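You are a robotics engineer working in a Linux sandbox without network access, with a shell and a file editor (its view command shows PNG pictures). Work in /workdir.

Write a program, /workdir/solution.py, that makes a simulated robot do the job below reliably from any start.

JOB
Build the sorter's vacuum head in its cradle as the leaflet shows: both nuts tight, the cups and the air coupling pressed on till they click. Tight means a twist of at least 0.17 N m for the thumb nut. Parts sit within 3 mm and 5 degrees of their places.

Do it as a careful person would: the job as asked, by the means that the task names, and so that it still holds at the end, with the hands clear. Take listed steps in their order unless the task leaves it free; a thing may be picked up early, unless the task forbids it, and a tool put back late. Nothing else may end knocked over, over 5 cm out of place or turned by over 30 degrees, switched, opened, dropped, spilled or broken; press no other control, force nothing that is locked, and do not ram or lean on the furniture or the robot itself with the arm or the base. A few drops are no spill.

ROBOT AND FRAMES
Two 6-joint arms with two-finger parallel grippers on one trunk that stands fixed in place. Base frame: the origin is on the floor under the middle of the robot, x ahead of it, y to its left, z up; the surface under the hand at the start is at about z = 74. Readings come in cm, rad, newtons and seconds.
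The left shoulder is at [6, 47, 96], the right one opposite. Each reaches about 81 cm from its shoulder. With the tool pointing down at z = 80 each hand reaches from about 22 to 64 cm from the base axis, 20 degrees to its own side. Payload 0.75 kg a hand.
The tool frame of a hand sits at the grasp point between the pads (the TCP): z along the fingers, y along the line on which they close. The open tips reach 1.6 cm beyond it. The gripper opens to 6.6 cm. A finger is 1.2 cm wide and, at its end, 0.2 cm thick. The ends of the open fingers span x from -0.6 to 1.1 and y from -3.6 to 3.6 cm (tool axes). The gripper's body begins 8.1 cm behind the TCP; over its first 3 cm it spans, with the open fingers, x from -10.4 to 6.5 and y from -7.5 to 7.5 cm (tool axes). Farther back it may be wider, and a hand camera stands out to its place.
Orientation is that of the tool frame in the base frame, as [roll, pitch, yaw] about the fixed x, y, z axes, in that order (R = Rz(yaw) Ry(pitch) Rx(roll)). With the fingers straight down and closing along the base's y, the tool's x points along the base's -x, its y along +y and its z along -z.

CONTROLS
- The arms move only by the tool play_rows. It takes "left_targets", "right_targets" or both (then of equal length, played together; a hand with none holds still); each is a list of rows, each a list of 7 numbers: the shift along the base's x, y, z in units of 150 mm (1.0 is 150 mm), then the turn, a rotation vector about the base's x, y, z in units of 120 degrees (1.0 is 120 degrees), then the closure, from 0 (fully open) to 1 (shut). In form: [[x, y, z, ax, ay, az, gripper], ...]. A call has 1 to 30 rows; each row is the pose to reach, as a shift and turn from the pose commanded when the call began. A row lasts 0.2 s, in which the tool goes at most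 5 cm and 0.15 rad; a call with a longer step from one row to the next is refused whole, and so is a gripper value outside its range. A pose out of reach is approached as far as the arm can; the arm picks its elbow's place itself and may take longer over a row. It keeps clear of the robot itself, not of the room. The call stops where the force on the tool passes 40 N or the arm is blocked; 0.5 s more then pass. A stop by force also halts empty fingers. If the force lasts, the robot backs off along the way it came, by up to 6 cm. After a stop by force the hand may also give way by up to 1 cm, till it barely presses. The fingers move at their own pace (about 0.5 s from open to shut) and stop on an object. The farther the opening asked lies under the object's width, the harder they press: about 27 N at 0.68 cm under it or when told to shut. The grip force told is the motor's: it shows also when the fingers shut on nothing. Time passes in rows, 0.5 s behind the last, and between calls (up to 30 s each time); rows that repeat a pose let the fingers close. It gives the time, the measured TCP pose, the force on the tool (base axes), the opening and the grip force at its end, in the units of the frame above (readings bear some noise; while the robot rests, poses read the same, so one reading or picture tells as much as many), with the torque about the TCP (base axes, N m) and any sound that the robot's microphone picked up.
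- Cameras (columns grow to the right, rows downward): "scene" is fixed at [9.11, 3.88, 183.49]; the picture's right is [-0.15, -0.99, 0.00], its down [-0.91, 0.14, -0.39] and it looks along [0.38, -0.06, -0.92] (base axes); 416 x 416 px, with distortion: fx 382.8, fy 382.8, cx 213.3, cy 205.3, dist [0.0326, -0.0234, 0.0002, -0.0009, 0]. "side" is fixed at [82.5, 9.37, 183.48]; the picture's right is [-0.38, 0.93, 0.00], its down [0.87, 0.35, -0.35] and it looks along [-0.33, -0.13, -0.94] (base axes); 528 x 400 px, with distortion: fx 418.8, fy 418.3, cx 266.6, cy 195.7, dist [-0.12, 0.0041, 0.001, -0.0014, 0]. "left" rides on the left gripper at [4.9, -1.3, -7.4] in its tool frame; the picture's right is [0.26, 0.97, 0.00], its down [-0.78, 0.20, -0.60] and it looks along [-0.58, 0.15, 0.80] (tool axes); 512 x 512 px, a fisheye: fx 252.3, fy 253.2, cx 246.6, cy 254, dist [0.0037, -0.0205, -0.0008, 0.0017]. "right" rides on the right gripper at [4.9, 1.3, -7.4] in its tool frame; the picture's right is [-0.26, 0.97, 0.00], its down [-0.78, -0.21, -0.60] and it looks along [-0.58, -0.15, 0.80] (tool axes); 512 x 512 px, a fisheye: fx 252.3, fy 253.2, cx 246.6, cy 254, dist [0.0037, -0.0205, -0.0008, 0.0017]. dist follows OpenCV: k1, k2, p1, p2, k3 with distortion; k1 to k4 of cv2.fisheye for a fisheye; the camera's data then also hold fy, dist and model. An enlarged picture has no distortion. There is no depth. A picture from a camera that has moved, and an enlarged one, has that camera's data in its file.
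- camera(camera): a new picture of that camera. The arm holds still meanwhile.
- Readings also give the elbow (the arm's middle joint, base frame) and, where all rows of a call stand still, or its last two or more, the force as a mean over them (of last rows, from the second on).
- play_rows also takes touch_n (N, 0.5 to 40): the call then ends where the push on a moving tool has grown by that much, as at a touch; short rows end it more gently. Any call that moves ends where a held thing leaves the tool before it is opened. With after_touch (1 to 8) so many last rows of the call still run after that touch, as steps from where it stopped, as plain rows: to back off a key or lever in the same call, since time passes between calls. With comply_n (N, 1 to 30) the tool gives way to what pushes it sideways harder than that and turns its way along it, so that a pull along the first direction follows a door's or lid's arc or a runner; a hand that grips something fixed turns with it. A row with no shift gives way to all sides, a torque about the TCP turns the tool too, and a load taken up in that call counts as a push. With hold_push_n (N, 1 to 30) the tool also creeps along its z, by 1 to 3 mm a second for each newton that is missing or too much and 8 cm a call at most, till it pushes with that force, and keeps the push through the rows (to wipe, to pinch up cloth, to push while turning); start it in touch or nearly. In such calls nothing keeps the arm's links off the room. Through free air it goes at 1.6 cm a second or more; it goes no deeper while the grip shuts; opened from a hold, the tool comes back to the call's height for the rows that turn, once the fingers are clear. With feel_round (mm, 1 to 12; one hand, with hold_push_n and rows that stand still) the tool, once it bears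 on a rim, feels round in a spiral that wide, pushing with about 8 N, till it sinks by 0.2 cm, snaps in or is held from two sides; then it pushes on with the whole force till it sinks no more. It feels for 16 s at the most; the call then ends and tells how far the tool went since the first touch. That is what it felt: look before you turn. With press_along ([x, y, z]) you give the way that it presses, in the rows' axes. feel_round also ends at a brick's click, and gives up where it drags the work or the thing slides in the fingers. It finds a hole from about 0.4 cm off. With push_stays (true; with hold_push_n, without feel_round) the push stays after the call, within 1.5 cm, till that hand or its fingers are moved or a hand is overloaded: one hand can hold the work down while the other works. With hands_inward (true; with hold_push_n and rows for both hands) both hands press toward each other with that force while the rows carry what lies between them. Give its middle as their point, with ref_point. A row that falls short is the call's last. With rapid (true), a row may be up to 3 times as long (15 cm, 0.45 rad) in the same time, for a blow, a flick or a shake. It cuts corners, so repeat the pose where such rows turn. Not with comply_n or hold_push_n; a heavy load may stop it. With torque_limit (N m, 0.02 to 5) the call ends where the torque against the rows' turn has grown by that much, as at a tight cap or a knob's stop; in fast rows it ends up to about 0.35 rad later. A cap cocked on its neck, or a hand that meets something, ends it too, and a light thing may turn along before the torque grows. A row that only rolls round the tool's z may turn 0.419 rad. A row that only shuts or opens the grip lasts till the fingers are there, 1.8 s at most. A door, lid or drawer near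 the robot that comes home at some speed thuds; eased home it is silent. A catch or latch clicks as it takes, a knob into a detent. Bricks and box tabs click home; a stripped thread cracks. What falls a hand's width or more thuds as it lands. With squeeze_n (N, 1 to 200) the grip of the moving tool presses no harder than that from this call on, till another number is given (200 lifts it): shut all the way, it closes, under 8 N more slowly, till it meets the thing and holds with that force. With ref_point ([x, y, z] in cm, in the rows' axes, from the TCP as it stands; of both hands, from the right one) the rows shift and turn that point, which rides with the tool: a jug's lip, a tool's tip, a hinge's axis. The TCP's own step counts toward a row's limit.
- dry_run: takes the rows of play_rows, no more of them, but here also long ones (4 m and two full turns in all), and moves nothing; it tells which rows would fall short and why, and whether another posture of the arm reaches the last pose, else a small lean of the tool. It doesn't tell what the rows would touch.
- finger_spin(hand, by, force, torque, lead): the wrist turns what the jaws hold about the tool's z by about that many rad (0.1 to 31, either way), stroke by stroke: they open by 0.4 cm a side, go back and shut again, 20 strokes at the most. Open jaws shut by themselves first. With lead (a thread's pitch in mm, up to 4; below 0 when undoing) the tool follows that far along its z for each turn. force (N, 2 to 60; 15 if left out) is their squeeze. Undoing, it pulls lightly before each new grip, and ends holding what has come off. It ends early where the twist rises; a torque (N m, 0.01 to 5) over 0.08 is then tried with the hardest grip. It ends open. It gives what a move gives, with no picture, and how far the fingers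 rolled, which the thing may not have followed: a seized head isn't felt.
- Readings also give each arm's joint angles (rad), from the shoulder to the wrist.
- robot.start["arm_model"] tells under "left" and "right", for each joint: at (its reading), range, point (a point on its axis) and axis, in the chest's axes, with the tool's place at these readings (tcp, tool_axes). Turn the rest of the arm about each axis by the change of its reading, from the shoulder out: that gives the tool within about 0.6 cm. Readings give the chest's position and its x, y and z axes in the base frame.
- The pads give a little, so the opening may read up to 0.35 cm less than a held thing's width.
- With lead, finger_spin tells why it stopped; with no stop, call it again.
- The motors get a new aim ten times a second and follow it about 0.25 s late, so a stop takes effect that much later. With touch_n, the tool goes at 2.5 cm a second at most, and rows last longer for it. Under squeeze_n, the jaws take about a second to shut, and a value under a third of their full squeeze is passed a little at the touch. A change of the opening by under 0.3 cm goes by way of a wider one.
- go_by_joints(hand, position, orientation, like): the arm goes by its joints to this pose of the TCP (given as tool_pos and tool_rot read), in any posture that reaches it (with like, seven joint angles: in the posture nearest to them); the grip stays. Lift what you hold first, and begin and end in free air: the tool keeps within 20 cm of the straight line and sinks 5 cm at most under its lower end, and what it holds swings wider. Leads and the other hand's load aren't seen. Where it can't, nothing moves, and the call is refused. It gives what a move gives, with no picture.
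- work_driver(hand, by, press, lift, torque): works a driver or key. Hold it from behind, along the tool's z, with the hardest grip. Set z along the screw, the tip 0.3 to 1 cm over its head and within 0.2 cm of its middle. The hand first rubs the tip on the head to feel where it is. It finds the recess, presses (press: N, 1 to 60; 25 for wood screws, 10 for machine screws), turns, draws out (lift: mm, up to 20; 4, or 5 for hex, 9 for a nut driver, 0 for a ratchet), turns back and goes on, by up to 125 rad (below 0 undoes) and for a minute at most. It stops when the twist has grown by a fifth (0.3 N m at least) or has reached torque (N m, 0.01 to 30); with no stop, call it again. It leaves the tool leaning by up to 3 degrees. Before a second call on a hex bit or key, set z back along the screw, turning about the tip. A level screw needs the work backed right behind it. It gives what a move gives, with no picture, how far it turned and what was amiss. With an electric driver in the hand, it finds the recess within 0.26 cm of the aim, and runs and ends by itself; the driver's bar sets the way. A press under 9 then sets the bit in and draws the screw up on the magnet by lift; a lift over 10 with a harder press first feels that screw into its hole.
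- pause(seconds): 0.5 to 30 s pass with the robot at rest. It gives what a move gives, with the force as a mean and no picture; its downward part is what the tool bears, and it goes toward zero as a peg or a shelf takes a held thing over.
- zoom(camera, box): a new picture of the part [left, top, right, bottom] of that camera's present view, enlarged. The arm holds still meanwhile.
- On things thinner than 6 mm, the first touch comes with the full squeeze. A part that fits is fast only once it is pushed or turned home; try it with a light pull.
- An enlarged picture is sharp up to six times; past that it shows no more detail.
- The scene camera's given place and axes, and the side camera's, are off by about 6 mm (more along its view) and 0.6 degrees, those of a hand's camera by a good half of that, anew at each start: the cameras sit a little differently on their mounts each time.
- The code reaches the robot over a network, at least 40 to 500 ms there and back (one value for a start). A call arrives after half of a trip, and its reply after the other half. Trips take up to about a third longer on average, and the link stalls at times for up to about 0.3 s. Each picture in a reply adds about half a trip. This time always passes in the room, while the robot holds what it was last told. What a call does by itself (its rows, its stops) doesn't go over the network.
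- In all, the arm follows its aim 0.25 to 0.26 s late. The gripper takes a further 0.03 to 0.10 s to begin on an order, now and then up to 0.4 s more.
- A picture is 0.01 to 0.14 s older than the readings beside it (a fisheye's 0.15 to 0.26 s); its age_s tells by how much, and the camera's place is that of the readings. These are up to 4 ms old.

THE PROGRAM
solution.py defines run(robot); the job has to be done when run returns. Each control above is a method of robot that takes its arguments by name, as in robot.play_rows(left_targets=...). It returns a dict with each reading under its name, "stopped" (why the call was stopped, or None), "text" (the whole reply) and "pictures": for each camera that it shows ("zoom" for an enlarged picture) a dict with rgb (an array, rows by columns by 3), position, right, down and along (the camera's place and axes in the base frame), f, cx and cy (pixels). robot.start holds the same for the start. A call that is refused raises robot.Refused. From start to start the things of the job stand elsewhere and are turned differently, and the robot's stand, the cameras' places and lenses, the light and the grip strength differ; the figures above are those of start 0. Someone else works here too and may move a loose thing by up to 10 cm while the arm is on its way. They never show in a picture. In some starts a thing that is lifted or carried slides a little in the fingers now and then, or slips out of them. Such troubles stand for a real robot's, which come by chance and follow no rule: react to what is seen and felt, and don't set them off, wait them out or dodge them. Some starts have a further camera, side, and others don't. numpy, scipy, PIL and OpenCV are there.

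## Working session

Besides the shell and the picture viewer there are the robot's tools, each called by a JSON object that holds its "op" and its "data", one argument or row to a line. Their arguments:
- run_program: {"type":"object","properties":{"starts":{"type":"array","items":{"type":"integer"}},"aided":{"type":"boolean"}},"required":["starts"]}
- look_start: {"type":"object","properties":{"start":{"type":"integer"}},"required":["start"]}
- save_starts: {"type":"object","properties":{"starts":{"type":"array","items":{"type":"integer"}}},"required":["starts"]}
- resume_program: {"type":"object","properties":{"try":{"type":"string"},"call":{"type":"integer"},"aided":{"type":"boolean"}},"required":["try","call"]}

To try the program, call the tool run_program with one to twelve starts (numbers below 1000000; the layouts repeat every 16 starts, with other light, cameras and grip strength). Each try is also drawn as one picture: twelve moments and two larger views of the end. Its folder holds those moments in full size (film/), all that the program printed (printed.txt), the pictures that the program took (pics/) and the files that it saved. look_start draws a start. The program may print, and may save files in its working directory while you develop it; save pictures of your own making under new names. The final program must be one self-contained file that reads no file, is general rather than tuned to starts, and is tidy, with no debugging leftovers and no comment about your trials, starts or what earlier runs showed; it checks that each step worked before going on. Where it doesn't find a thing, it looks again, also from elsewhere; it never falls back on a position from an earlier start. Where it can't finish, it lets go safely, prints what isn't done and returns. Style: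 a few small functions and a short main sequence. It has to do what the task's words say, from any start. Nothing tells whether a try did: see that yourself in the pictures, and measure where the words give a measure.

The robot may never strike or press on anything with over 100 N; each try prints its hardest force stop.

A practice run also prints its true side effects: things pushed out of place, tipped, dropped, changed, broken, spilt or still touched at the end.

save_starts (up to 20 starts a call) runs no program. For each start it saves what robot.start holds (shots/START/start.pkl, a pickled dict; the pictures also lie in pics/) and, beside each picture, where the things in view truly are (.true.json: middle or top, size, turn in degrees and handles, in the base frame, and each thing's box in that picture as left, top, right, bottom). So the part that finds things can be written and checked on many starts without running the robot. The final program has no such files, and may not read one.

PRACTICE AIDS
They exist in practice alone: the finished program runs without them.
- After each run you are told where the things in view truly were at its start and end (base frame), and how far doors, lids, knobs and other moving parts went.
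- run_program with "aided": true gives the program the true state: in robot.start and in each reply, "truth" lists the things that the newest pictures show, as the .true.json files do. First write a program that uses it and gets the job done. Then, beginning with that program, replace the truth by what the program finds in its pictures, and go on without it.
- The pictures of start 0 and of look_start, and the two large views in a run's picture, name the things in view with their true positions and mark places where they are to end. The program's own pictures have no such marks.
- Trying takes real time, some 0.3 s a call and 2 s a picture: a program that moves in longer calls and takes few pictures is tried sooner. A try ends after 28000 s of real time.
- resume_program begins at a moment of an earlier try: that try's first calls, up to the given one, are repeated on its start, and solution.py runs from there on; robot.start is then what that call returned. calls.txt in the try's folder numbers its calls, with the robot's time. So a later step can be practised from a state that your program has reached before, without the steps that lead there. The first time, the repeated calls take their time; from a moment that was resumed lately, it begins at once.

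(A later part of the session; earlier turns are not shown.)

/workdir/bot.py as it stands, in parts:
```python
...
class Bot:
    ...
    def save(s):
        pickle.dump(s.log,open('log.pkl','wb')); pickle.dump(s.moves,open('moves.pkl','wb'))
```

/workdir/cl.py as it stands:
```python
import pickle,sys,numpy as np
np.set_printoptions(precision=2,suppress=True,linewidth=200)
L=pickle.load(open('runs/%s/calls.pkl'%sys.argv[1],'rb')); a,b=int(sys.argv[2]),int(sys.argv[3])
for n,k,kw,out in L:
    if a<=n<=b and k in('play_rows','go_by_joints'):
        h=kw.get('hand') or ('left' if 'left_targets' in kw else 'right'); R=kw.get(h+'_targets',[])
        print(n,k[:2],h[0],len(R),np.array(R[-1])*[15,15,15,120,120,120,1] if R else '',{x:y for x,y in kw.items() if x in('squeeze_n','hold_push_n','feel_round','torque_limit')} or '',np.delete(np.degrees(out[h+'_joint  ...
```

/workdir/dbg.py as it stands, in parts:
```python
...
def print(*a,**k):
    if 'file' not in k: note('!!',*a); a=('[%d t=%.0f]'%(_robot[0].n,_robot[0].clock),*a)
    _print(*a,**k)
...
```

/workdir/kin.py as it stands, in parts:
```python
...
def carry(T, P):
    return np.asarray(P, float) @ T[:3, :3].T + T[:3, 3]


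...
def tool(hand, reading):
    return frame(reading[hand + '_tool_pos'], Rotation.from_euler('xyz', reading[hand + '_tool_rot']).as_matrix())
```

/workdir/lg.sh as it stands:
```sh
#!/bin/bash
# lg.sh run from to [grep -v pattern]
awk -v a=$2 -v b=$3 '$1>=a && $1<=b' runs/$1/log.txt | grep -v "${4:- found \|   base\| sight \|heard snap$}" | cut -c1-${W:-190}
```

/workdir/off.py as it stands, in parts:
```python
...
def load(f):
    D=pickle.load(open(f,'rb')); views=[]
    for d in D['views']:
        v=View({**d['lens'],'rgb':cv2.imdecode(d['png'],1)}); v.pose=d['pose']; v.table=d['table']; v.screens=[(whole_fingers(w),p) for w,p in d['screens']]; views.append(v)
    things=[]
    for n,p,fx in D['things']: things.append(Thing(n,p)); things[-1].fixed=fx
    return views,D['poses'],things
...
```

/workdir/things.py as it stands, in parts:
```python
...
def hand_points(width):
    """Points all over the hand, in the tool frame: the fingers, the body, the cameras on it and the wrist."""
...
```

```bash
cd /workdir && python - <<'E'
import pickle
L=pickle.load(open('runs/042_start1/calls.pkl','rb'))
for n,k,kw,out in L:
    if n in (282,335): print(out['text']); print(kw)
E
W=170 ./lg.sh 042_start6 300 345 | head -30;  python cl.py 042_start6 315 323
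```

```text
clock: 577.0
left_tool_pos: [45.07, 5.33, 86.75]
left_tool_rot: [-3.11, 0.372, 2.384]
left_wrist_force: [-4.3, 4.4, 0.9]
left_moment: [0.06, 0.14, 0.03]
left_width: 6.6
left_grip_force: 0.0
left_joint angles: [0.815, 0.616, 0.0, 1.354, 0.016, 0.798, 0.04]
left_elbow: [21.19, 30.9, 116.98]
right_tool_pos: [55.82, -5.82, 84.32]
right_tool_rot: [3.105, 0.993, 2.938]
right_wrist_force: [-5.2, -7.7, 1.6]
right_moment: [0.0, 0.01, 0.0]
right_width: 0.68
right_grip_force: 23.0
right_joint angles: [0.922, 0.963, 0.0, 1.056, -1.161, 0.939, 1.758]
right_elbow: [23.0, -24.68, 108.19]
right hand out of reach, approached as far as the arm can: row 2 (row 2: the arm would meet the other arm; short by 0.4 cm and 0.0 rad)
right joints allow a turn about the tool's z of: [0.0, -4.712]
chest position: [0.01, 0.0, 96.01]
chest axes: [[1.0, 0.0, 0.0], [0.0, 1.0, 0.0], [0.0, 0.0, 1.0]]
{'right_targets': [[-0.0016066931192582957, 0.028986673689287083, -0.008417992496926747, 0.001149400637163869, -0.0028477796404126642, 0.0036825905601385587, 1.0], [0.002098315162440656, 0.051942068804523935, -0.051548109563674414, 0.0012401318974531003, -0.0028830123007252684, 0.0036673093070214314, 1.0], [0.0032638817084446716, 0.05283996692507203, -0.07176675047529671, -0.0007989132000275895, -0.00317009807335972, 0.00045996014861102326, 1.0]]}
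clock: 681.6
left_tool_pos: [45.13, 5.27, 86.87]
left_tool_rot: [-3.108, 0.379, 2.384]
left_wrist_force: [-5.7, 4.5, 0.3]
left_moment: [-0.14, -0.06, -0.03]
left_width: 6.6
left_grip_force: 0.1
left_joint angles: [0.813, 0.614, 0.0, 1.354, 0.017, 0.792, 0.038]
left_elbow: [21.21, 30.91, 117.1]
right_tool_pos: [55.81, -5.57, 84.19]
right_tool_rot: [3.105, 0.978, 2.952]
right_wrist_force: [-5.4, -7.6, 2.0]
right_moment: [0.04, -0.06, 0.16]
right_width: 0.68
right_grip_force: 22.9
right_joint angles: [0.92, 0.963, 0.0, 1.052, -1.141, 0.923, 1.735]
right_elbow: [23.01, -24.7, 108.19]
right hand out of reach, approached as far as the arm can: row 3 (row 3: the arm would meet the other arm; short by 0.4 cm and 0.0 rad)
right joints allow a turn about the tool's z of: [1.222, -4.712]
chest position: [0.01, 0.0, 96.01]
chest axes: [[1.0, 0.0, 0.0], [0.0, 1.0, 0.0], [0.0, 0.0, 1.0]]
{'right_targets': [[0.01779254656550885, -0.008073078185008539, -0.04726363212147078, -0.005525399129639063, 0.0022176021312320607, -0.0024879596197838003, 1.0], [0.010470853004640901, 0.028249401041749243, -0.09042781369638722, -0.0054362566322453875, 0.002177656688675718, -0.0005857782248467586, 1.0], [0.011519477346779184, 0.02912742787661878, -0.11092520546525103, -0.0075092741056500545, 0.002015985779642077, -0.0037733160404356332, 1.0]]}
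 301  543 put r [0.53 0.02 0.16 | -0.0 -0.9 -0.2] F [2 0 3] w 0.57 
 305  548 route stem [ 42.63 -33.34  74.69] right tilt 38 [ 43.  43.  97. -37.  65. -39.] -> [57.13 -7.16 75.96] [ 51.  58.  61. -67.  52. 102.] True 3.1
 307  552 inspect stem [-0.21 0.00 -0.05 | 0.6 -0.2 -6.7] 1.05L 0.99L 0.49L 0.42L 0.34L
 311  559 down r [0.17 0.06 0.10 | 0.2 -0.4 -0.1] F [-2 -2  3] w 2.19 
 312  560 shut r [0.17 0.09 0.10 | 0.2 -0.5 0.1] F [-1 -1  3] w 0.66 
 319  575 line_up 0.95 [-0.11 -0.05 -0.16 | -0.3 -0.8 0.0]
 322  579 !! the right arm did not get there: out of reach; trying again
 329  597 put r [0.22 0.11 0.14 | 0.5 -0.5 0.1] F [-5 -2  6] w 0.66 
 339  618 seated stem 0.14 [-0.05 -0.09 -0.05 | 1.7 -3.1 -0.0]
315 pl r 3 [ 0.19  1.17 -3.03  3.62 -0.21 -1.16  1.  ]  [ 53.9  49.5  68.4 -72.4  50.8 102.8] [54.53, -5.49, 86.82] [-7. -8.  2.] 0.66 
316 pl l 25 [ 24.6  -46.1  -18.82  -4.16 -15.71 -63.57   0.  ]  [46.  35.7 75.1 -1.2 51.1  2.6] [45.54, 6.5, 87.28] [-5.  6.  1.] 6.6 
317 pl l 1 [-0.41 -0.97 -0.64 -0.17 -0.15 -0.98  0.  ]  [46.8 36.5 74.9 -1.3 49.7  2.8] [45.29, 5.64, 86.76] [-4.  3.  1.] 6.6 
320 pl r 3 [ 0.29  0.86 -1.58  0.35  1.02 -0.09  1.  ]  [ 54.1  52.5  64.9 -71.   50.7 101.9] [54.79, -4.61, 85.39] [-6. -9.  1.] 0.66 
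321 pl r 3 [ 0.24  0.47 -1.34 -0.24  0.14 -0.57  1.  ]  [ 54.1  52.5  64.9 -71.   50.7 101.9] [54.79, -4.6, 85.4] [-6. -9.  2.] 0.66 
322 go r 0   [ 54.1  52.6  64.8 -70.9  50.9 101.7] [54.79, -4.65, 85.42] [-1. -3. -2.] 0.66 
323 pl l 25 [-23.01  46.93  19.61   4.46  15.41  62.94   0.  ]  [-15.2 -38.5 121.6  -1.4  92.4   2.8] [22.62, 52.03, 106.88] [3. 2. 1.] 6.6 
```

```bash
cd /workdir && grep -h "out of reach" runs/0[34]*/log.txt | wc -l;  grep -l "out of reach" runs/0[34]*/log.txt; for r in 042_start5; do grep -n "DROP\|!!" runs/$r/log.txt | cut -c1-160; done
```

```text
16
runs/036_start24/log.txt
runs/038_start4/log.txt
runs/040_start4/log.txt
runs/042_start1/log.txt
runs/042_start6/log.txt
48:  96  155 DROP coupling 0.12 [ 57.29 -38.42  79.04]
49:  98  157 !! dropped coupling on purpose; trying again
92: 181  296 DROP stem 0.24 [ 60.06 -15.96  78.26]
93: 183  298 !! dropped stem on purpose; trying again
182: 361  596 DROP keeper 0.18 [63.58 27.78 83.38]
183: 363  598 !! dropped keeper on purpose; trying again
216: 433  705 DROP nut 0.38 [53.03  0.18 79.55]
217: 435  708 !! dropped nut on purpose; trying again
242: 494  786 !! the nut is not to be seen at its place; trying again
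297: 619 1014 !! the nut does not go in; trying again
348: 735 1227 !! the nut does not go in; trying again
399: 851 1441 !! The vacuum head is not finished: the nut does not go in.
```

```bash
cd /workdir && W=150 ./lg.sh 042_start5 425 620 | grep -v "line_up\|near " | head -60; grep -h "out of reach" runs/036_start24/log.txt | head -3; tail -n 25 runs/042_start5/printed.txt | cut -c1-220
```

```text
 426  695 inspect nut [0.46 0.34 -0.06 | -0.0 -0.0 -0.0] 0.95^ 0.95^ 0.95^ 0.95^ 0.95^
 430  701 down l [0.14 -0.04 0.06 | 0.0 -0.2 0.0] F [-6 10  4] w 3.9 
 431  702 shut l [0.16 -0.09 0.11 | -0.1 -0.2 -0.0] F [-4  7  3] w 2.3 
 433  705 DROP nut 0.38 [53.03  0.18 79.55]
 435  708 !! dropped nut on purpose; trying again
 446  731 seated nut 0.11 [0.00 0.18 0.40 | -1.2 -0.8 0.0]
 467  743 route nut [39.  -0.9 74. ] left tilt 15 [-55.  50.  69.  -2.  46.   6.] -> [56.97 12.12 78.85] [-34.  54.  52.  -2.  59.   7.] True 1.8
 470  754 inspect nut [-0.36 0.07 -0.67 | -0.4 -0.8 0.0] 0.85^ 0.85^ 0.85^ 0.85^ 0.82U
 474  760 down l [-0.01 0.02 0.12 | 0.0 -0.2 0.1] F [ 1 -1  2] w 3.87 
 475  761 shut l [-0.02 0.06 0.01 | 0.1 -0.1 0.1] F [-1  1  5] w 2.21 
 488  782 pressed l [0.04 0.04 -1.09 | -0.1 0.0 0.4] F [-6  1 -1] w 2.21 
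 494  786 seated nut 0.32 [-0.03 -0.09 -0.46 | 0.4 0.9 0.0]
 494  786 !! the nut is not to be seen at its place; trying again
 503  812 seated nut 0.28 [0.10 -0.10 -0.34 | -3.9 -1.2 0.0]
 542  856 route nut [ 46.  -40.2  74. ] right tilt 5 [ 10.  29. 111.   0.  35.  -0.] -> [39.  0. 74.] [55. 56. 56. -0. 63.  5.] False 3.4
 544  868 inspect nut [0.47 0.62 -0.30 | -0.2 0.4 0.0] 1.03^ 0.97^ 0.54U 0.54U 0.54U
 548  874 down r [0.18 -0.07 0.06 | -0.1 -0.6 -0.1] F [2 0 2] w 3.94 
 549  874 shut r [0.15 -0.04 0.01 | -0.1 -0.5 -0.4] F [ 1 -1  4] w 2.37 
 553  882 put r [-0.18 0.06 -0.08 | 0.2 -0.0 0.1] F [-1 -2  6] w 2.37 
 557  887 route nut [39.  0. 74.] left tilt 15 [-54.  49.  72.  -2.  45.   7.] -> [56.97 12.12 78.85] [-34.  54.  52.  -2.  59.   7.] True 1.8
 562  901 inspect nut [-0.08 -0.21 -0.05 | 0.5 0.3 0.0] 1.02^ 0.97^ 0.37L 0.37L 0.36L
 566  906 down l [-0.06 -0.02 0.01 | -0.2 -0.1 -0.1] F [-1  0  2] w 3.9 
 567  908 shut l [-0.14 0.00 -0.15 | -0.0 0.2 -0.4] F [-2  0  1] w 2.27 
 577  925 pressed l [0.09 0.24 1.57 | 0.4 -0.7 0.6] F [ 3 -1  0] w 2.24 
 585  948 pressed l [0.63 0.31 1.64 | -0.0 -0.9 -0.2] F [ 2 -1  0] w 2.24 went: [0.24, -0.14, -0.03]
 593  956 pressed l [0.29 0.29 1.66 | 0.1 -1.0 -0.1] F [1 1 0] w 2.24 
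 601  979 pressed l [0.36 0.07 1.61 | -0.4 -0.5 -0.8] F [ 0  0 -1] w 2.24 went: [0.26, -0.13, 0.0]
 609  988 pressed l [0.31 0.10 1.79 | -0.3 -0.6 -0.1] F [0 0 0] w 2.24 
 617 1012 pressed l [0.48 0.20 1.49 | 0.4 -0.4 -1.6] F [-6 -1 -1] w 2.24 went: [0.21, -0.11, -0.01]
 619 1014 !! the nut does not go in; trying again
 601 1208 pressed l [0.12 0.32 -0.82 | 4.3 73.8 1.4] F [2 0 0] w 2.38 left hand out of reach, approached as far as the arm can: row 3 (row 3: the arm can't take that pose from this posture; short by 0.0 cm and 0.0 rad) / went: [0.04, -0.03, -0.03]
 612 1224 pressed l [0.27 0.54 1.86 | 6.6 120.6 -0.1] F [ 3  2 -3] w 2.38 left hand out of reach, approached as far as the arm can: row 1 (row 1: the arm can't take that pose from this posture; short by 0.1 cm and 0.0 rad)
 618 1237 !! the left arm did not get there: out of reach; trying again
[98 t=157] dropped coupling on purpose; trying again
[183 t=298] dropped stem on purpose; trying again
[363 t=598] dropped keeper on purpose; trying again
[435 t=708] dropped nut on purpose; trying again
[494 t=786] the nut is not to be seen at its place; trying again
[619 t=1014] the nut does not go in; trying again
[735 t=1227] the nut does not go in; trying again
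[851 t=1441] The vacuum head is not finished: the nut does not go in.
```

```bash
cd /workdir && grep -n "DROP\|!!" runs/042_start7/log.txt | cut -c1-160; W=150 ./lg.sh 042_start7 330 480 | tail -30; ls runs/042_start7 | grep -v pkl | tail -12
```

```text
48:  96  178 DROP coupling 0.39 [ 51.78 -13.86  78.12]
49:  98  180 !! dropped coupling on purpose; trying again
83: 161  301 DROP stem 0.92 [56.81  3.9  80.37]
84: 163  305 !! dropped stem on purpose; trying again
156: 307  561 !! the left arm did not get there: stopped in row 9 (left hand): the held thing left the tool; the commanded pose is now the measured one; trying 
167: 336  596 !! no way to take the keeper to its place; trying again
185: 378  671 !! no way to take the keeper to its place; trying again
203: 420  746 !! no way to take the keeper to its place; trying again
221: 462  819 !! The vacuum head is not finished: no way to take the keeper to its place.
 336  596 !! no way to take the keeper to its place; trying again
 340  616 seated keeper 0.28 [-0.01 0.04 2.96 | -3.1 0.1 0.0]
 378  671 !! no way to take the keeper to its place; trying again
 382  690 seated keeper 0.29 [0.00 -0.14 3.33 | 3.0 0.2 0.0]
 420  746 !! no way to take the keeper to its place; trying again
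 424  764 seated keeper 0.29 [-0.00 0.07 2.94 | -3.8 -0.0 0.0]
 462  819 !! The vacuum head is not finished: no way to take the keeper to its place.
 462  819 times {'go_by_joints': (19, 19), 'play_rows': (235, 592), 'zoom': (145, 146), 'camera': (63, 96)} real 947 cpu 80
o0270_measure.jpg
o0273_inspect.jpg
o0284_measure.jpg
o0294_measure.jpg
o0299_inspect.jpg
o0316_measure.jpg
o0340_measure.jpg
o0382_measure.jpg
o0424_measure.jpg
pics
printed.txt
solution.py
```

```bash
cd /workdir && W=150 ./lg.sh 042_start7 294 336 "   base"; python cl.py 042_start7 300 310; ls runs/042_start7/film runs/042_start5/o04[5-9]*.jpg; python mont.py /tmp/m.png 2 512 runs/042_start5/o0470_inspect.jpg runs/042_start5/o0494_measure.jpg 2>&1 | tail -1; cat mont.py
```

```text
 294  533 seated stem 0.83 [-0.01 0.02 0.08 | 0.2 0.2 0.0]
 294  533 == done stem real 580
 294  533 route keeper [63.25 33.25 75.6 ] left tilt 33 [  5.  63.  48. -34.  75. -74.] -> [56.82  0.36 77.74] [ -28.   62.   47.  -34.   59. -104.] T
 299  549 inspect keeper [-0.55 0.25 -0.08 | -0.2 0.1 -0.3] 1.01^ 0.61^ 0.55^ 0.55^ 0.54^
 303  555 down l [0.12 -0.02 0.03 | 0.0 -0.4 -0.4] F [-10  -1   4] w 4.39 
 304  556 shut l [0.26 -0.01 0.04 | 0.0 -0.6 -0.2] F [-4  0  3] w 2.92 
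 307  561 !! the left arm did not get there: stopped in row 9 (left hand): the held thing left the tool; the commanded pose is now the measured one; t
 316  582 seated keeper 0.29 [-0.00 -0.13 3.30 | 3.2 0.1 0.0]
 336  596 found keeper [66.5 30.  75.6] 0.51 up 1.0 yaw 84
 336  596 found cup [52.  -0.6 74. ] 0.93 up 1.0 yaw 0
 336  596 found cup [ 68.3 -15.9  74. ] 0.91 up 1.0 yaw 0
 336  596 found cup [ 54.7 -34.9  74. ] 0.91 up 1.0 yaw 0
 336  596 found cup [ 38.8 -39.5  74. ] 0.92 up 1.0 yaw 0
 336  596 found nut [ 49.6 -27.2  74. ] 0.87 up 1.0 yaw 0
 336  596 found nut [50.5 -5.9 74. ] 0.90 up 1.0 yaw 0
 336  596 !! no way to take the keeper to its place; trying again
300 pl l 1 [0.   0.   0.   0.   0.   0.   0.33] {'squeeze_n': 200} [-6.4 58.4 47.5 37.1 79.  76.9] [63.89, 41.61, 82.37] [-4. -1.  1.] 4.39 
301 pl l 2 [-0.26  0.33  1.29  0.1  -1.45 -0.09  0.33]  [-6.7 57.9 49.1 37.5 78.9 76. ] [63.43, 41.71, 82.17] [15.  2. -3.] 4.39 
302 pl l 3 [-0.32 -0.02 -5.66 -0.11  1.87  0.26  0.33]  [-6.7 61.1 50.1 38.  75.3 73.6] [63.37, 41.81, 78.37] [-1. -1.  1.] 4.39 
303 pl l 3 [ 0.52  0.04 -0.59 -0.06 -1.17  0.1   0.33]  [-6.7 62.5 49.3 38.4 74.4 72.5] [63.63, 41.78, 77.42] [-10.  -1.   4.] 4.39 
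304 pl l 1 [ 0. -0.  0.  0.  0.  0.  1.]  [-6.7 62.7 48.9 38.4 74.3 72.6] [63.76, 41.8, 77.43] [-4. -0.  3.] 2.92 
305 pl l 4 [-0.03  0.02  7.85  0.25 -1.35 -0.61  1.  ]  [-6.8 56.9 48.7 37.5 79.7 76.3] [63.53, 41.79, 83.27] [ 1.  0. -6.] 2.92 
306 pl l 10 [ -2.23 -21.07   4.34  -0.25   0.57  -0.01   1.  ]  [ 7.  53.1 49.8 36.8 73.1 89.8] [63.2, 28.44, 86.33] [3. 0. 1.] 0.0 stopped in row 9 (left hand): the held thing left the tool; the comman
307 go l 0   [ 7.  53.1 49.9 36.8 73.2 89.7] [63.12, 28.38, 86.3] [11. -0. -1.] 0.0 
308 go l 0   [ 7.  53.1 49.9 36.7 73.1 89.6] [63.13, 28.42, 86.26] [-2.  0.  0.] 0.0 
309 pl l 1 [ 0.    0.    0.    0.    0.   -0.    0.85] {'squeeze_n': 200} [ 7.  53.1 49.9 36.7 73.3 89.6] [63.1, 28.42, 86.29] [-9.  0. -1.] 1.0 
310 pl l 4 [-0.17  0.01  6.21 -0.09 -1.13 -0.55  0.85]  [ 7.  50.6 45.  35.6 79.5 93.9] [63.05, 28.47, 91.21] [ 2. -0. -4.] 1.0 
runs/042_start5/o0470_inspect.jpg
runs/042_start5/o0481_measure.jpg
runs/042_start5/o0484_measure.jpg
runs/042_start5/o0494_measure.jpg

runs/042_start7/film:
00_0s.png
01_40s.png
02_78s.png
03_122s.png
04_175s.png
05_244s.png
06_304s.png
07_415s.png
08_571s.png
09_664s.png
10_746s.png
11_819s.png
import sys
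from PIL import Image
def mont(files, out, cols=2, size=None):
    ims=[Image.open(f).convert('RGB') for f in files]
    if size: ims=[i.resize((size,int(i.height*size/i.width)),Image.LANCZOS) for i in ims]
    w=max(i.width for i in ims); h=max(i.height for i in ims)
    rows=(len(ims)+cols-1)//cols
    M=Image.new('RGB',(w*cols,h*rows))
    for k,i in enumerate(ims): M.paste(i,((k%cols)*w,(k//cols)*h))
    M.save(out)
if __name__=='__main__':
    mont(sys.argv[4:], sys.argv[1], int(sys.argv[2]), int(sys.argv[3]) or None)
```

```bash
cd /workdir && python - <<'E'
from PIL import Image
a=Image.open('runs/042_start5/o0470_inspect.jpg'); b=Image.open('runs/042_start5/o0494_measure.jpg'); c=Image.open('runs/042_start7/film/11_819s.png'); print(a.size,b.size,c.size)
M=Image.new('RGB',(1536,512+c.height if c.height<700 else 1200)); M.paste(a,(0,0)); M.paste(b,(512,0)); M.paste(c,(0,512)); M.save('/tmp/m.png')
E
ls runs/042_start7/pics | tail -44 | head -44 | tr '\n' ' '
```

```text
(512, 512) (1024, 512) (640, 400)
477_zoom.json 477_zoom.png 478_zoom.json 478_zoom.png 479_zoom.json 479_zoom.png 480_zoom.json 480_zoom.png 481_zoom.json 481_zoom.png 482_zoom.json 482_zoom.png 483_zoom.json 483_zoom.png 484_zoom.json 484_zoom.png 485_zoom.json 485_zoom.png 486_zoom.json 486_zoom.png 487_zoom.json 487_zoom.png 488_zoom.json 488_zoom.png 489_zoom.json 489_zoom.png 490_zoom.json 490_zoom.png 492_left.json 492_left.png 494_left.json 494_left.png 496_left.json 496_left.png 498_left.json 498_left.png 501_right.json 501_right.png 503_right.json 503_right.png 505_right.json 505_right.png 507_right.json 507_right.png 
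```

View /tmp/m.png

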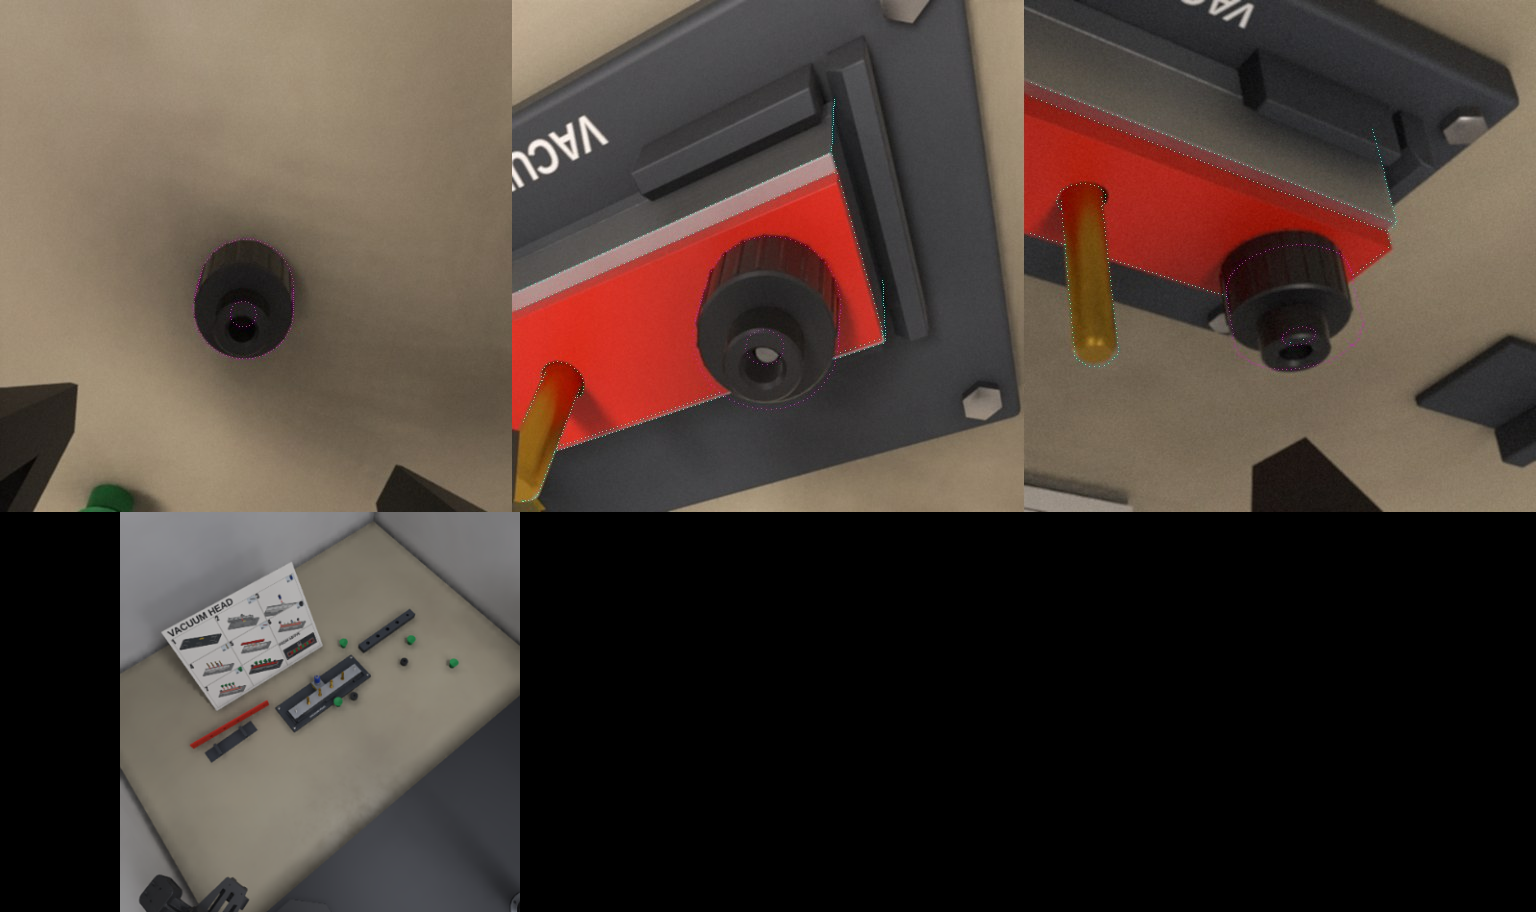

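```bash
cd /workdir && export OMP_NUM_THREADS=1 && cat off.py | head -40; grep -h "inspect \(nut\|cup\|coupling\|stem\)" runs/04[12]_*/log.txt runs/036_*/log.txt | python -c "
import sys,re,numpy as np,collections
D=collections.defaultdict(list)
for l in sys.stdin:
    m=re.search(r'inspect (\w+) \[(\S+) (\S+) (\S+) \|.*\] (\S+)',l)
    if m.group(5).endswith('^') and abs(float(m.group(2)))<1.5: D[m.group(1)].append(float(m.group(4)))
for k,v in D.items(): print(k,len(v),np.percentile(v,[0,1,5,50,95,99,100]).round(2))
"
cat > k25.py <<'E'
import pickle,glob,sys,numpy as np
exec(''.join(open(f).read() for f in ('kin.py','vis.py','things.py')))
from scipy.spatial.distance import cdist
def body(T,w): return carry(T,hand_points(w))
out=[]
for r in sorted(glob.glob('runs/04[12]_*/calls.pkl')):
    L=pickle.load(open(r,'rb')); best=(99,0)
    for n,k,kw,o in L:
        if k=='play_rows' and 'left_tool_pos' in o:
            A,B=tool('left',o),tool('right',o)
            if norm(A[:3,3]-B[:3,3])<30:
                d=cdist(body(A,o['left_width']),body(B,o['right_width'])).min(); best=min(best,(d,n))
                if 'other arm' in o['text']: print(r,n,'MEET %.1f'%d)
    print(r,'%.1f %d'%best)
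E
python k25.py
```

```text
import pickle, glob, sys, os
src=''.join(open('/workdir/'+f).read() for f in ('kin.py','vis.py','things.py','see.py','arm.py','plan.py','job.py'))
exec('\n'.join(l for l in src.split('\n') if not l.endswith('#D')))
from PIL import Image
np.set_printoptions(precision=2,suppress=True,linewidth=170)
def show(x): return '[%s | %s]'%(' '.join('%.2f'%v for v in x[:3]),' '.join('%.1f'%v for v in np.degrees(x[3:])))
def wgap(A,B): return np.r_[B[:3,3]-A[:3,3],rotvec(B[:3,:3]@A[:3,:3].T)]
def load(f):
    D=pickle.load(open(f,'rb')); views=[]
    for d in D['views']:
        v=View({**d['lens'],'rgb':cv2.imdecode(d['png'],1)}); v.pose=d['pose']; v.table=d['table']; v.screens=[(whole_fingers(w),p) for w,p in d['screens']]; views.append(v)
    things=[]
    for n,p,fx in D['things']: things.append(Thing(n,p)); things[-1].fixed=fx
    return views,D['poses'],things
def draw(views,items,size=512):
    ims=[]
    for view in views:
        im=view.lens['rgb'].copy(); k0=size/im.shape[1]; im=cv2.resize(im,(size,size))
        for k,(solids,pose) in enumerate(items):
            rows=visible_edges(view,solids,pose,0.1 if view.focal[0]>500 else 0.3,[type('T',(),dict(solids=s,pose=p)) for s,p in items if s is not solids])
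            uv=view.pixels(carry(pose,rows[:,:3]))
            for u,v in (uv[view.shows(uv)]+.5)*k0-.5: im[int(round(v)),int(round(u))]=[(255,0,255),(0,255,255),(255,255,0),(255,128,0)][k%4]
        ims.append(im)
    return np.hstack(ims)
def marks(view,solids,pose,things=(),size=600,pad=25):
    rows=visible_edges(view,solids,pose,0.06 if view.focal[0]>400 else 0.3,things)
    if len(rows)<6: return cv2.resize(view.lens['rgb'],(size,size))
    m=match_edges(view,pose,rows,0.06); e=misfit([m],pose); uv=view.pixels(carry(pose,rows[:,:3]))
    c=(uv.min(0)+uv.max(0))/2; h=np.ptp(uv,axis=0).max()/2+pad; k=size/2/h
    im=cv2.warpAffine(view.lens['rgb'],np.array([[k,0,size/2-k*c[0]],[0,k,size/2-k*c[1]]]),(size,size),flags=cv2.INTER_CUBIC)
    im=np.clip(255*(im/255.)**0.7,0,255).astype(np.uint8)
    for p,err,con,w in zip((uv-c)*k+size/2,e,m.contrast,m.width):
        cv2.circle(im,(int(p[0]),int(p[1])),1,(255,255,255) if abs(err)<max(.6*w,1) and con>5.4 else (255,0,0) if con<=5.4 else (0,80,255),-1)
    return im
def sheet(ims,cols,f='/tmp/m.png'):
    ims=list(ims)
    while len(ims)%cols: ims.append(ims[0]*0)
    Image.fromarray(np.vstack([np.hstack(ims[i:i+cols]) for i in range(0,len(ims),cols)])).save(f)
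def cases(tag,name,runs='030'):
    for f in sorted(glob.glob(f'/workdir/runs/{runs}*/log.txt')):
coupling 34 [-0.31 -0.3  -0.27 -0.09  0.12  0.18  0.2 ]
stem 138 [-0.17 -0.14 -0.06  0.12  0.25  0.28  0.3 ]
nut 69 [-0.67 -0.42 -0.23 -0.06  0.07  0.18  0.18]
cup 100 [-0.36 -0.36 -0.28 -0.07  0.05  0.1   0.2 ]
runs/041_start27/calls.pkl 4.8 200
runs/041_start29/calls.pkl 4.6 199
runs/041_start30/calls.pkl 4.6 246
runs/041_start31/calls.pkl 4.3 451
runs/041_start32/calls.pkl 5.0 473
runs/041_start33/calls.pkl 3.9 486
runs/041_start34/calls.pkl 5.3 184
runs/041_start35/calls.pkl 4.5 249
runs/041_start36/calls.pkl 4.2 490
runs/041_start37/calls.pkl 5.3 356
runs/041_start38/calls.pkl 2.8 419
runs/041_start39/calls.pkl 2.7 358
runs/042_start0/calls.pkl 5.2 320
runs/042_start1/calls.pkl 282 MEET 2.0
runs/042_start1/calls.pkl 335 MEET 2.0
runs/042_start1/calls.pkl 2.0 282
runs/042_start2/calls.pkl 10.9 227
runs/042_start3/calls.pkl 4.1 286
runs/042_start4/calls.pkl 4.5 166
runs/042_start5/calls.pkl 1.7 345
runs/042_start6/calls.pkl 321 MEET 2.4
runs/042_start6/calls.pkl 375 MEET 2.2
runs/042_start6/calls.pkl 447 MEET 2.2
runs/042_start6/calls.pkl 519 MEET 2.9
runs/042_start6/calls.pkl 590 MEET 2.5
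runs/042_start6/calls.pkl 2.1 374
runs/042_start7/calls.pkl 4.7 221
runs/042_start8/calls.pkl 4.9 224
runs/042_start9/calls.pkl 4.7 696
```

```bash
cd /workdir && grep -h " found " runs/04[12]_*/log.txt runs/036_*/log.txt | python -c "
import sys,re,numpy as np,collections
D=collections.defaultdict(list)
for l in sys.stdin:
    m=re.search(r'found (\w+) \[.*\] (\S+) up (\S+)',l)
    D[m.group(1),round(float(m.group(3)))].append(float(m.group(2)))
for k,v in sorted(D.items()): print(k,len(v),np.sort(v)[:14].round(2),np.percentile(v,[10,50]).round(2))
"; grep -h "found stem" runs/042_start[134]/log.txt | awk '$(NF-4)<0.62' | cut -c1-100 | head -40
```

```text
('block', 1) 44 [0.54 0.54 0.54 0.54 0.54 0.54 0.54 0.54 0.68 0.68 0.75 0.78 0.78 0.78] [0.54 0.86]
('coupling', 0) 8 [0.6  0.63 0.65 0.66 0.66 0.68 0.68 0.7 ] [0.62 0.66]
('coupling', 1) 55 [0.   0.   0.   0.   0.   0.   0.   0.   0.52 0.55 0.55 0.56 0.59 0.6 ] [0.   0.68]
('cup', 0) 20 [0.72 0.72 0.72 0.73 0.73 0.73 0.73 0.73 0.73 0.73 0.73 0.73 0.73 0.73] [0.72 0.73]
('cup', 1) 580 [0.84 0.84 0.87 0.87 0.88 0.88 0.88 0.88 0.88 0.88 0.88 0.88 0.88 0.89] [0.91 0.94]
('keeper', 1) 132 [0.51 0.51 0.51 0.52 0.87 0.87 0.87 0.87 0.88 0.88 0.89 0.89 0.89 0.89] [0.89 0.92]
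('nut', 1) 282 [0.48 0.48 0.49 0.49 0.49 0.49 0.67 0.68 0.69 0.69 0.73 0.75 0.76 0.76] [0.81 0.86]
('stem', 0) 56 [0.36 0.36 0.36 0.36 0.36 0.36 0.38 0.38 0.38 0.38 0.38 0.4  0.4  0.4 ] [0.37 0.5 ]
('stem', 1) 292 [0.52 0.53 0.56 0.56 0.56 0.56 0.56 0.56 0.56 0.57 0.57 0.57 0.57 0.57] [0.58 0.64]
  46   80 found stem [ 62.5 -32.   74.4] 0.58 up 1.0 yaw 0
  46   80 found stem [ 62.5 -27.4  74.4] 0.59 up 1.0 yaw 0
  46   80 found stem [ 62.4 -36.6  74.4] 0.57 up 1.0 yaw 0
 110  205 found stem [ 62.5 -32.   74.4] 0.58 up 1.0 yaw 0
 110  205 found stem [ 62.5 -27.4  74.4] 0.60 up 1.0 yaw 0
 110  205 found stem [ 62.4 -36.6  74.4] 0.56 up 1.0 yaw 0
 179  344 found stem [ 62.5 -32.   74.4] 0.58 up 1.0 yaw 0
 179  344 found stem [ 62.5 -27.4  74.4] 0.59 up 1.0 yaw 0
 179  344 found stem [ 67.29 -14.11  74.69] 0.58 up -0.1 yaw -135
 320  634 found stem [ 39.66 -31.13  74.69] 0.54 up -0.1 yaw -165
 374  740 found stem [ 39.66 -31.23  74.69] 0.54 up -0.1 yaw -165
 392  792 found stem [ 39.66 -31.93  74.69] 0.38 up -0.1 yaw -165
 418  827 found stem [ 39.66 -31.23  74.69] 0.54 up -0.1 yaw -165
 436  878 found stem [ 39.56 -31.93  74.69] 0.38 up -0.1 yaw -165
 462  913 found stem [ 39.66 -31.23  74.69] 0.55 up -0.1 yaw -165
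 480  964 found stem [ 39.56 -31.93  74.69] 0.38 up -0.1 yaw -165
 202  313 found stem [ 56.6  -22.12  74.69] 0.42 up -0.1 yaw -90
 220  347 found stem [ 56.6  -22.12  74.69] 0.42 up -0.1 yaw -90
 317  504 found stem [ 56.6  -22.02  74.69] 0.42 up -0.1 yaw -90
 359  561 found stem [ 56.93 -21.54  74.69] 0.36 up -0.1 yaw -75
 377  595 found stem [ 56.93 -21.54  74.69] 0.36 up -0.1 yaw -75
 403  627 found stem [ 56.93 -21.54  74.69] 0.36 up -0.1 yaw -75
 421  660 found stem [ 56.93 -21.54  74.69] 0.36 up -0.1 yaw -75
 447  692 found stem [ 56.93 -21.54  74.69] 0.36 up -0.1 yaw -75
 465  726 found stem [ 56.93 -21.54  74.69] 0.36 up -0.1 yaw -75
 213  362 found stem [58.7  4.9 74.4] 0.58 up 1.0 yaw 0
 318  546 found stem [71.8   3.68 74.69] 0.40 up -0.1 yaw -90
 336  586 found stem [71.8   3.68 74.69] 0.40 up -0.1 yaw -90
 362  620 found stem [71.8   3.68 74.69] 0.40 up -0.1 yaw -90
 380  659 found stem [71.8   3.68 74.69] 0.40 up -0.1 yaw -90
 406  691 found stem [71.8   3.68 74.69] 0.38 up -0.1 yaw -90
 424  731 found stem [71.8   3.68 74.69] 0.38 up -0.1 yaw -90
 450  764 found stem [71.8   3.68 74.69] 0.41 up -0.1 yaw -90
 468  803 found stem [71.8   3.68 74.69] 0.41 up -0.1 yaw -90
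```

```bash
cd /workdir && W=150 ./lg.sh 042_start2 90 140 "   base\|found \(cup\|nut\|stem\)"; ls runs/042_start2/film | tail -2; ls runs/042_start2/pics/*.png | sed -n '60,110p' | xargs -n1 basename | tr '\n' ' '; cat pic.py
```

```text
  91  162 DROP coupling 0.97 [60.63 -2.51 81.24]
  93  164 !! dropped coupling on purpose; trying again
 103  187 seated coupling 0.19 [-0.00 0.00 0.81 | -2.5 1.4 0.0]
 123  198 found keeper [62.5  32.25 75.6 ] 0.95 up 1.0 yaw 90
 123  198 found coupling [ 55.4 -20.6  74. ] 0.00 up 1.0 yaw 0
10_355s.png
11_437s.png
145_zoom.png 146_zoom.png 147_zoom.png 149_left.png 152_left.png 154_left.png 156_left.png 160_right.png 162_right.png 164_right.png 166_right.png 172_zoom.png 173_zoom.png 177_scene.png 178_side.png 179_zoom.png 180_zoom.png 181_zoom.png 182_zoom.png 183_zoom.png 184_zoom.png 185_zoom.png 186_zoom.png 187_zoom.png 188_zoom.png 189_zoom.png 190_zoom.png 191_zoom.png 192_zoom.png 193_zoom.png 194_zoom.png 196_left.png 198_left.png 200_left.png 203_left.png 206_right.png 208_right.png 210_right.png 212_right.png 218_zoom.png 219_zoom.png 223_scene.png 224_side.png 225_zoom.png 226_zoom.png 227_zoom.png 228_zoom.png 229_zoom.png 230_zoom.png 231_zoom.png 232_zoom.png import sys,glob,os
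def pic(run,n):
    calls=[int(l.split()[0]) for l in open(f'/workdir/runs/{run}/calls.txt') if l.split()[-1] in('zoom','camera')]
    files=[f for f in sorted(glob.glob(f'/workdir/runs/{run}/pics/*.png'),key=lambda f:int(os.path.basename(f).split('_')[0])) if not os.path.basename(f).startswith('000')]
    assert len(calls)==len(files),(len(calls),len(files))
    return files[calls.index(n)]
if __name__=='__main__': print(*[pic(sys.argv[1],int(n)) for n in sys.argv[2:]])
```

```bash
cd /workdir && python mont.py /tmp/m.png 3 512 runs/042_start2/pics/{184,192,210}_*.png runs/042_start2/film/11*.png
```

```text
(no output)
```

View /tmp/m.png

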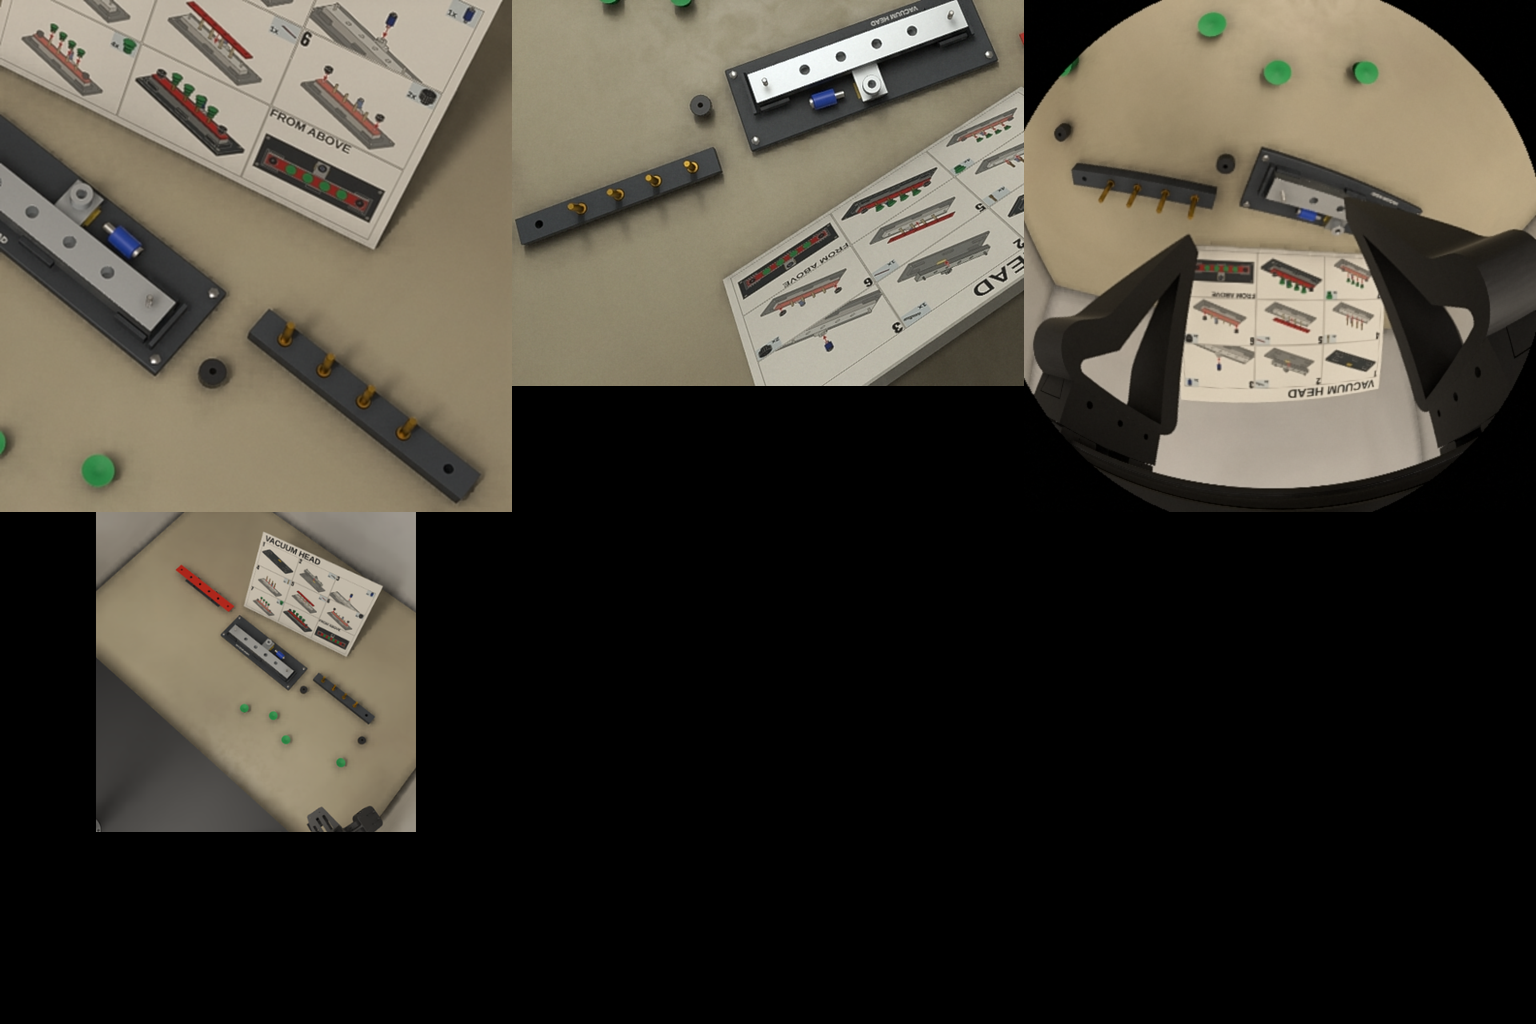

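```bash
cd /workdir && cat k23.py | head -30; python k23.py 2>&1 | cut -c1-200 | tail -30
```

```text
import pickle,glob,numpy as np
for f in sorted(glob.glob('runs/*/calls.pkl')):
    try: L=pickle.load(open(f,'rb'))
    except Exception: continue
    w={'left':6.6,'right':6.6}; since={}; lifts=0
    for i,(n,k,kw,out) in enumerate(L):
        if k!='play_rows': continue
        h='left' if 'left_targets' in kw else 'right'; R=np.array(kw[h+'_targets']); now=out[h+'_width']
        shut=R[-1][6]==1
        if shut and len(R)==1 and now>0.3 and 'squeeze_n' not in kw and w[h]-now>0.5: since[h]=(n,out['clock'],now); lifts+=1
        if ('held thing left' in (out['stopped'] or '')) or (shut and len(R)>1 and now<0.2 and w[h]>0.5):
            print(f.split('/')[1],n,h,'w',w[h],'->',now,'lift#',lifts,'calls since grip',n-since.get(h,(0,))[0],'t %.1f'%(out['clock']-since.get(h,(0,0))[1]),np.round(out[h+'_tool_pos']),len(R),(out['stopped'] or '')[:40],{x for x in kw if 'targets' not in x})
        w[h]=now
017_start0 360 left w 1.36 -> 0.0 lift# 0 calls since grip 360 t 629.0 [58. 14. 81.] 5  set()
017_start0 376 left w 1.08 -> 0.0 lift# 0 calls since grip 376 t 651.8 [57. 14. 81.] 5 stopped in row 5 (left hand): the held t set()
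017_start0 384 left w 1.33 -> 0.0 lift# 0 calls since grip 384 t 660.9 [56. 13. 81.] 5 stopped in row 5 (left hand): the held t set()
030_start1 54 left w 3.56 -> 0.0 lift# 1 calls since grip 1 t 2.8 [39. 13. 83.] 5 stopped in row 5 (left hand): the held t set()
030_start2 471 right w 2.44 -> 0.0 lift# 10 calls since grip 106 t 215.6 [ 56. -11.  81.] 15 stopped in row 15 (right hand): the held {'torque_limit'}
030_start5 561 right w 2.53 -> 0.0 lift# 9 calls since grip 80 t 135.9 [ 58. -12.  82.] 15  {'torque_limit'}
034_start13 56 left w 3.57 -> 0.0 lift# 1 calls since grip 1 t 2.1 [40. 17. 83.] 4 stopped in row 4 (left hand): the held t set()
034_start13 526 right w 2.38 -> 1.12 lift# 11 calls since grip 90 t 172.9 [ 56. -11.  81.] 15 stopped in row 15 (right hand): the held {'torque_limit'}
036_start21 58 left w 3.58 -> 0.0 lift# 1 calls since grip 3 t 12.3 [37. 17. 90.] 25 stopped in row 16 (left hand): the held  set()
038_start3 95 left w 3.6 -> 0.0 lift# 2 calls since grip 2 t 3.1 [57.  5. 83.] 5  set()
039_start3 55 left w 3.6 -> 0.0 lift# 1 calls since grip 2 t 5.0 [51. 11. 82.] 12 stopped in row 12 (left hand): the held  set()
040_start1 55 left w 3.6 -> 0.0 lift# 1 calls since grip 2 t 5.8 [55.  8. 84.] 14  set()
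041_start32 473 right w 2.46 -> 0.0 lift# 10 calls since grip 90 t 190.7 [ 56. -11.  81.] 15 stopped in row 15 (right hand): the held {'torque_limit'}
041_start33 355 right w 0.96 -> 0.0 lift# 9 calls since grip 2 t 2.7 [ 42. -21.  83.] 8 stopped in row 2 (right hand): the held  set()
042_start3 326 right w 0.7 -> 0.0 lift# 9 calls since grip 1 t 1.6 [ 56. -18.  82.] 5  set()
042_start3 327 right w 0.0 -> 0.0 lift# 9 calls since grip 2 t 2.6 [ 57. -18.  82.] 15 stopped in row 1 (right hand): the held  set()
042_start7 306 left w 2.92 -> 0.0 lift# 11 calls since grip 2 t 4.1 [63. 28. 86.] 10 stopped in row 9 (left hand): the held t set()
```

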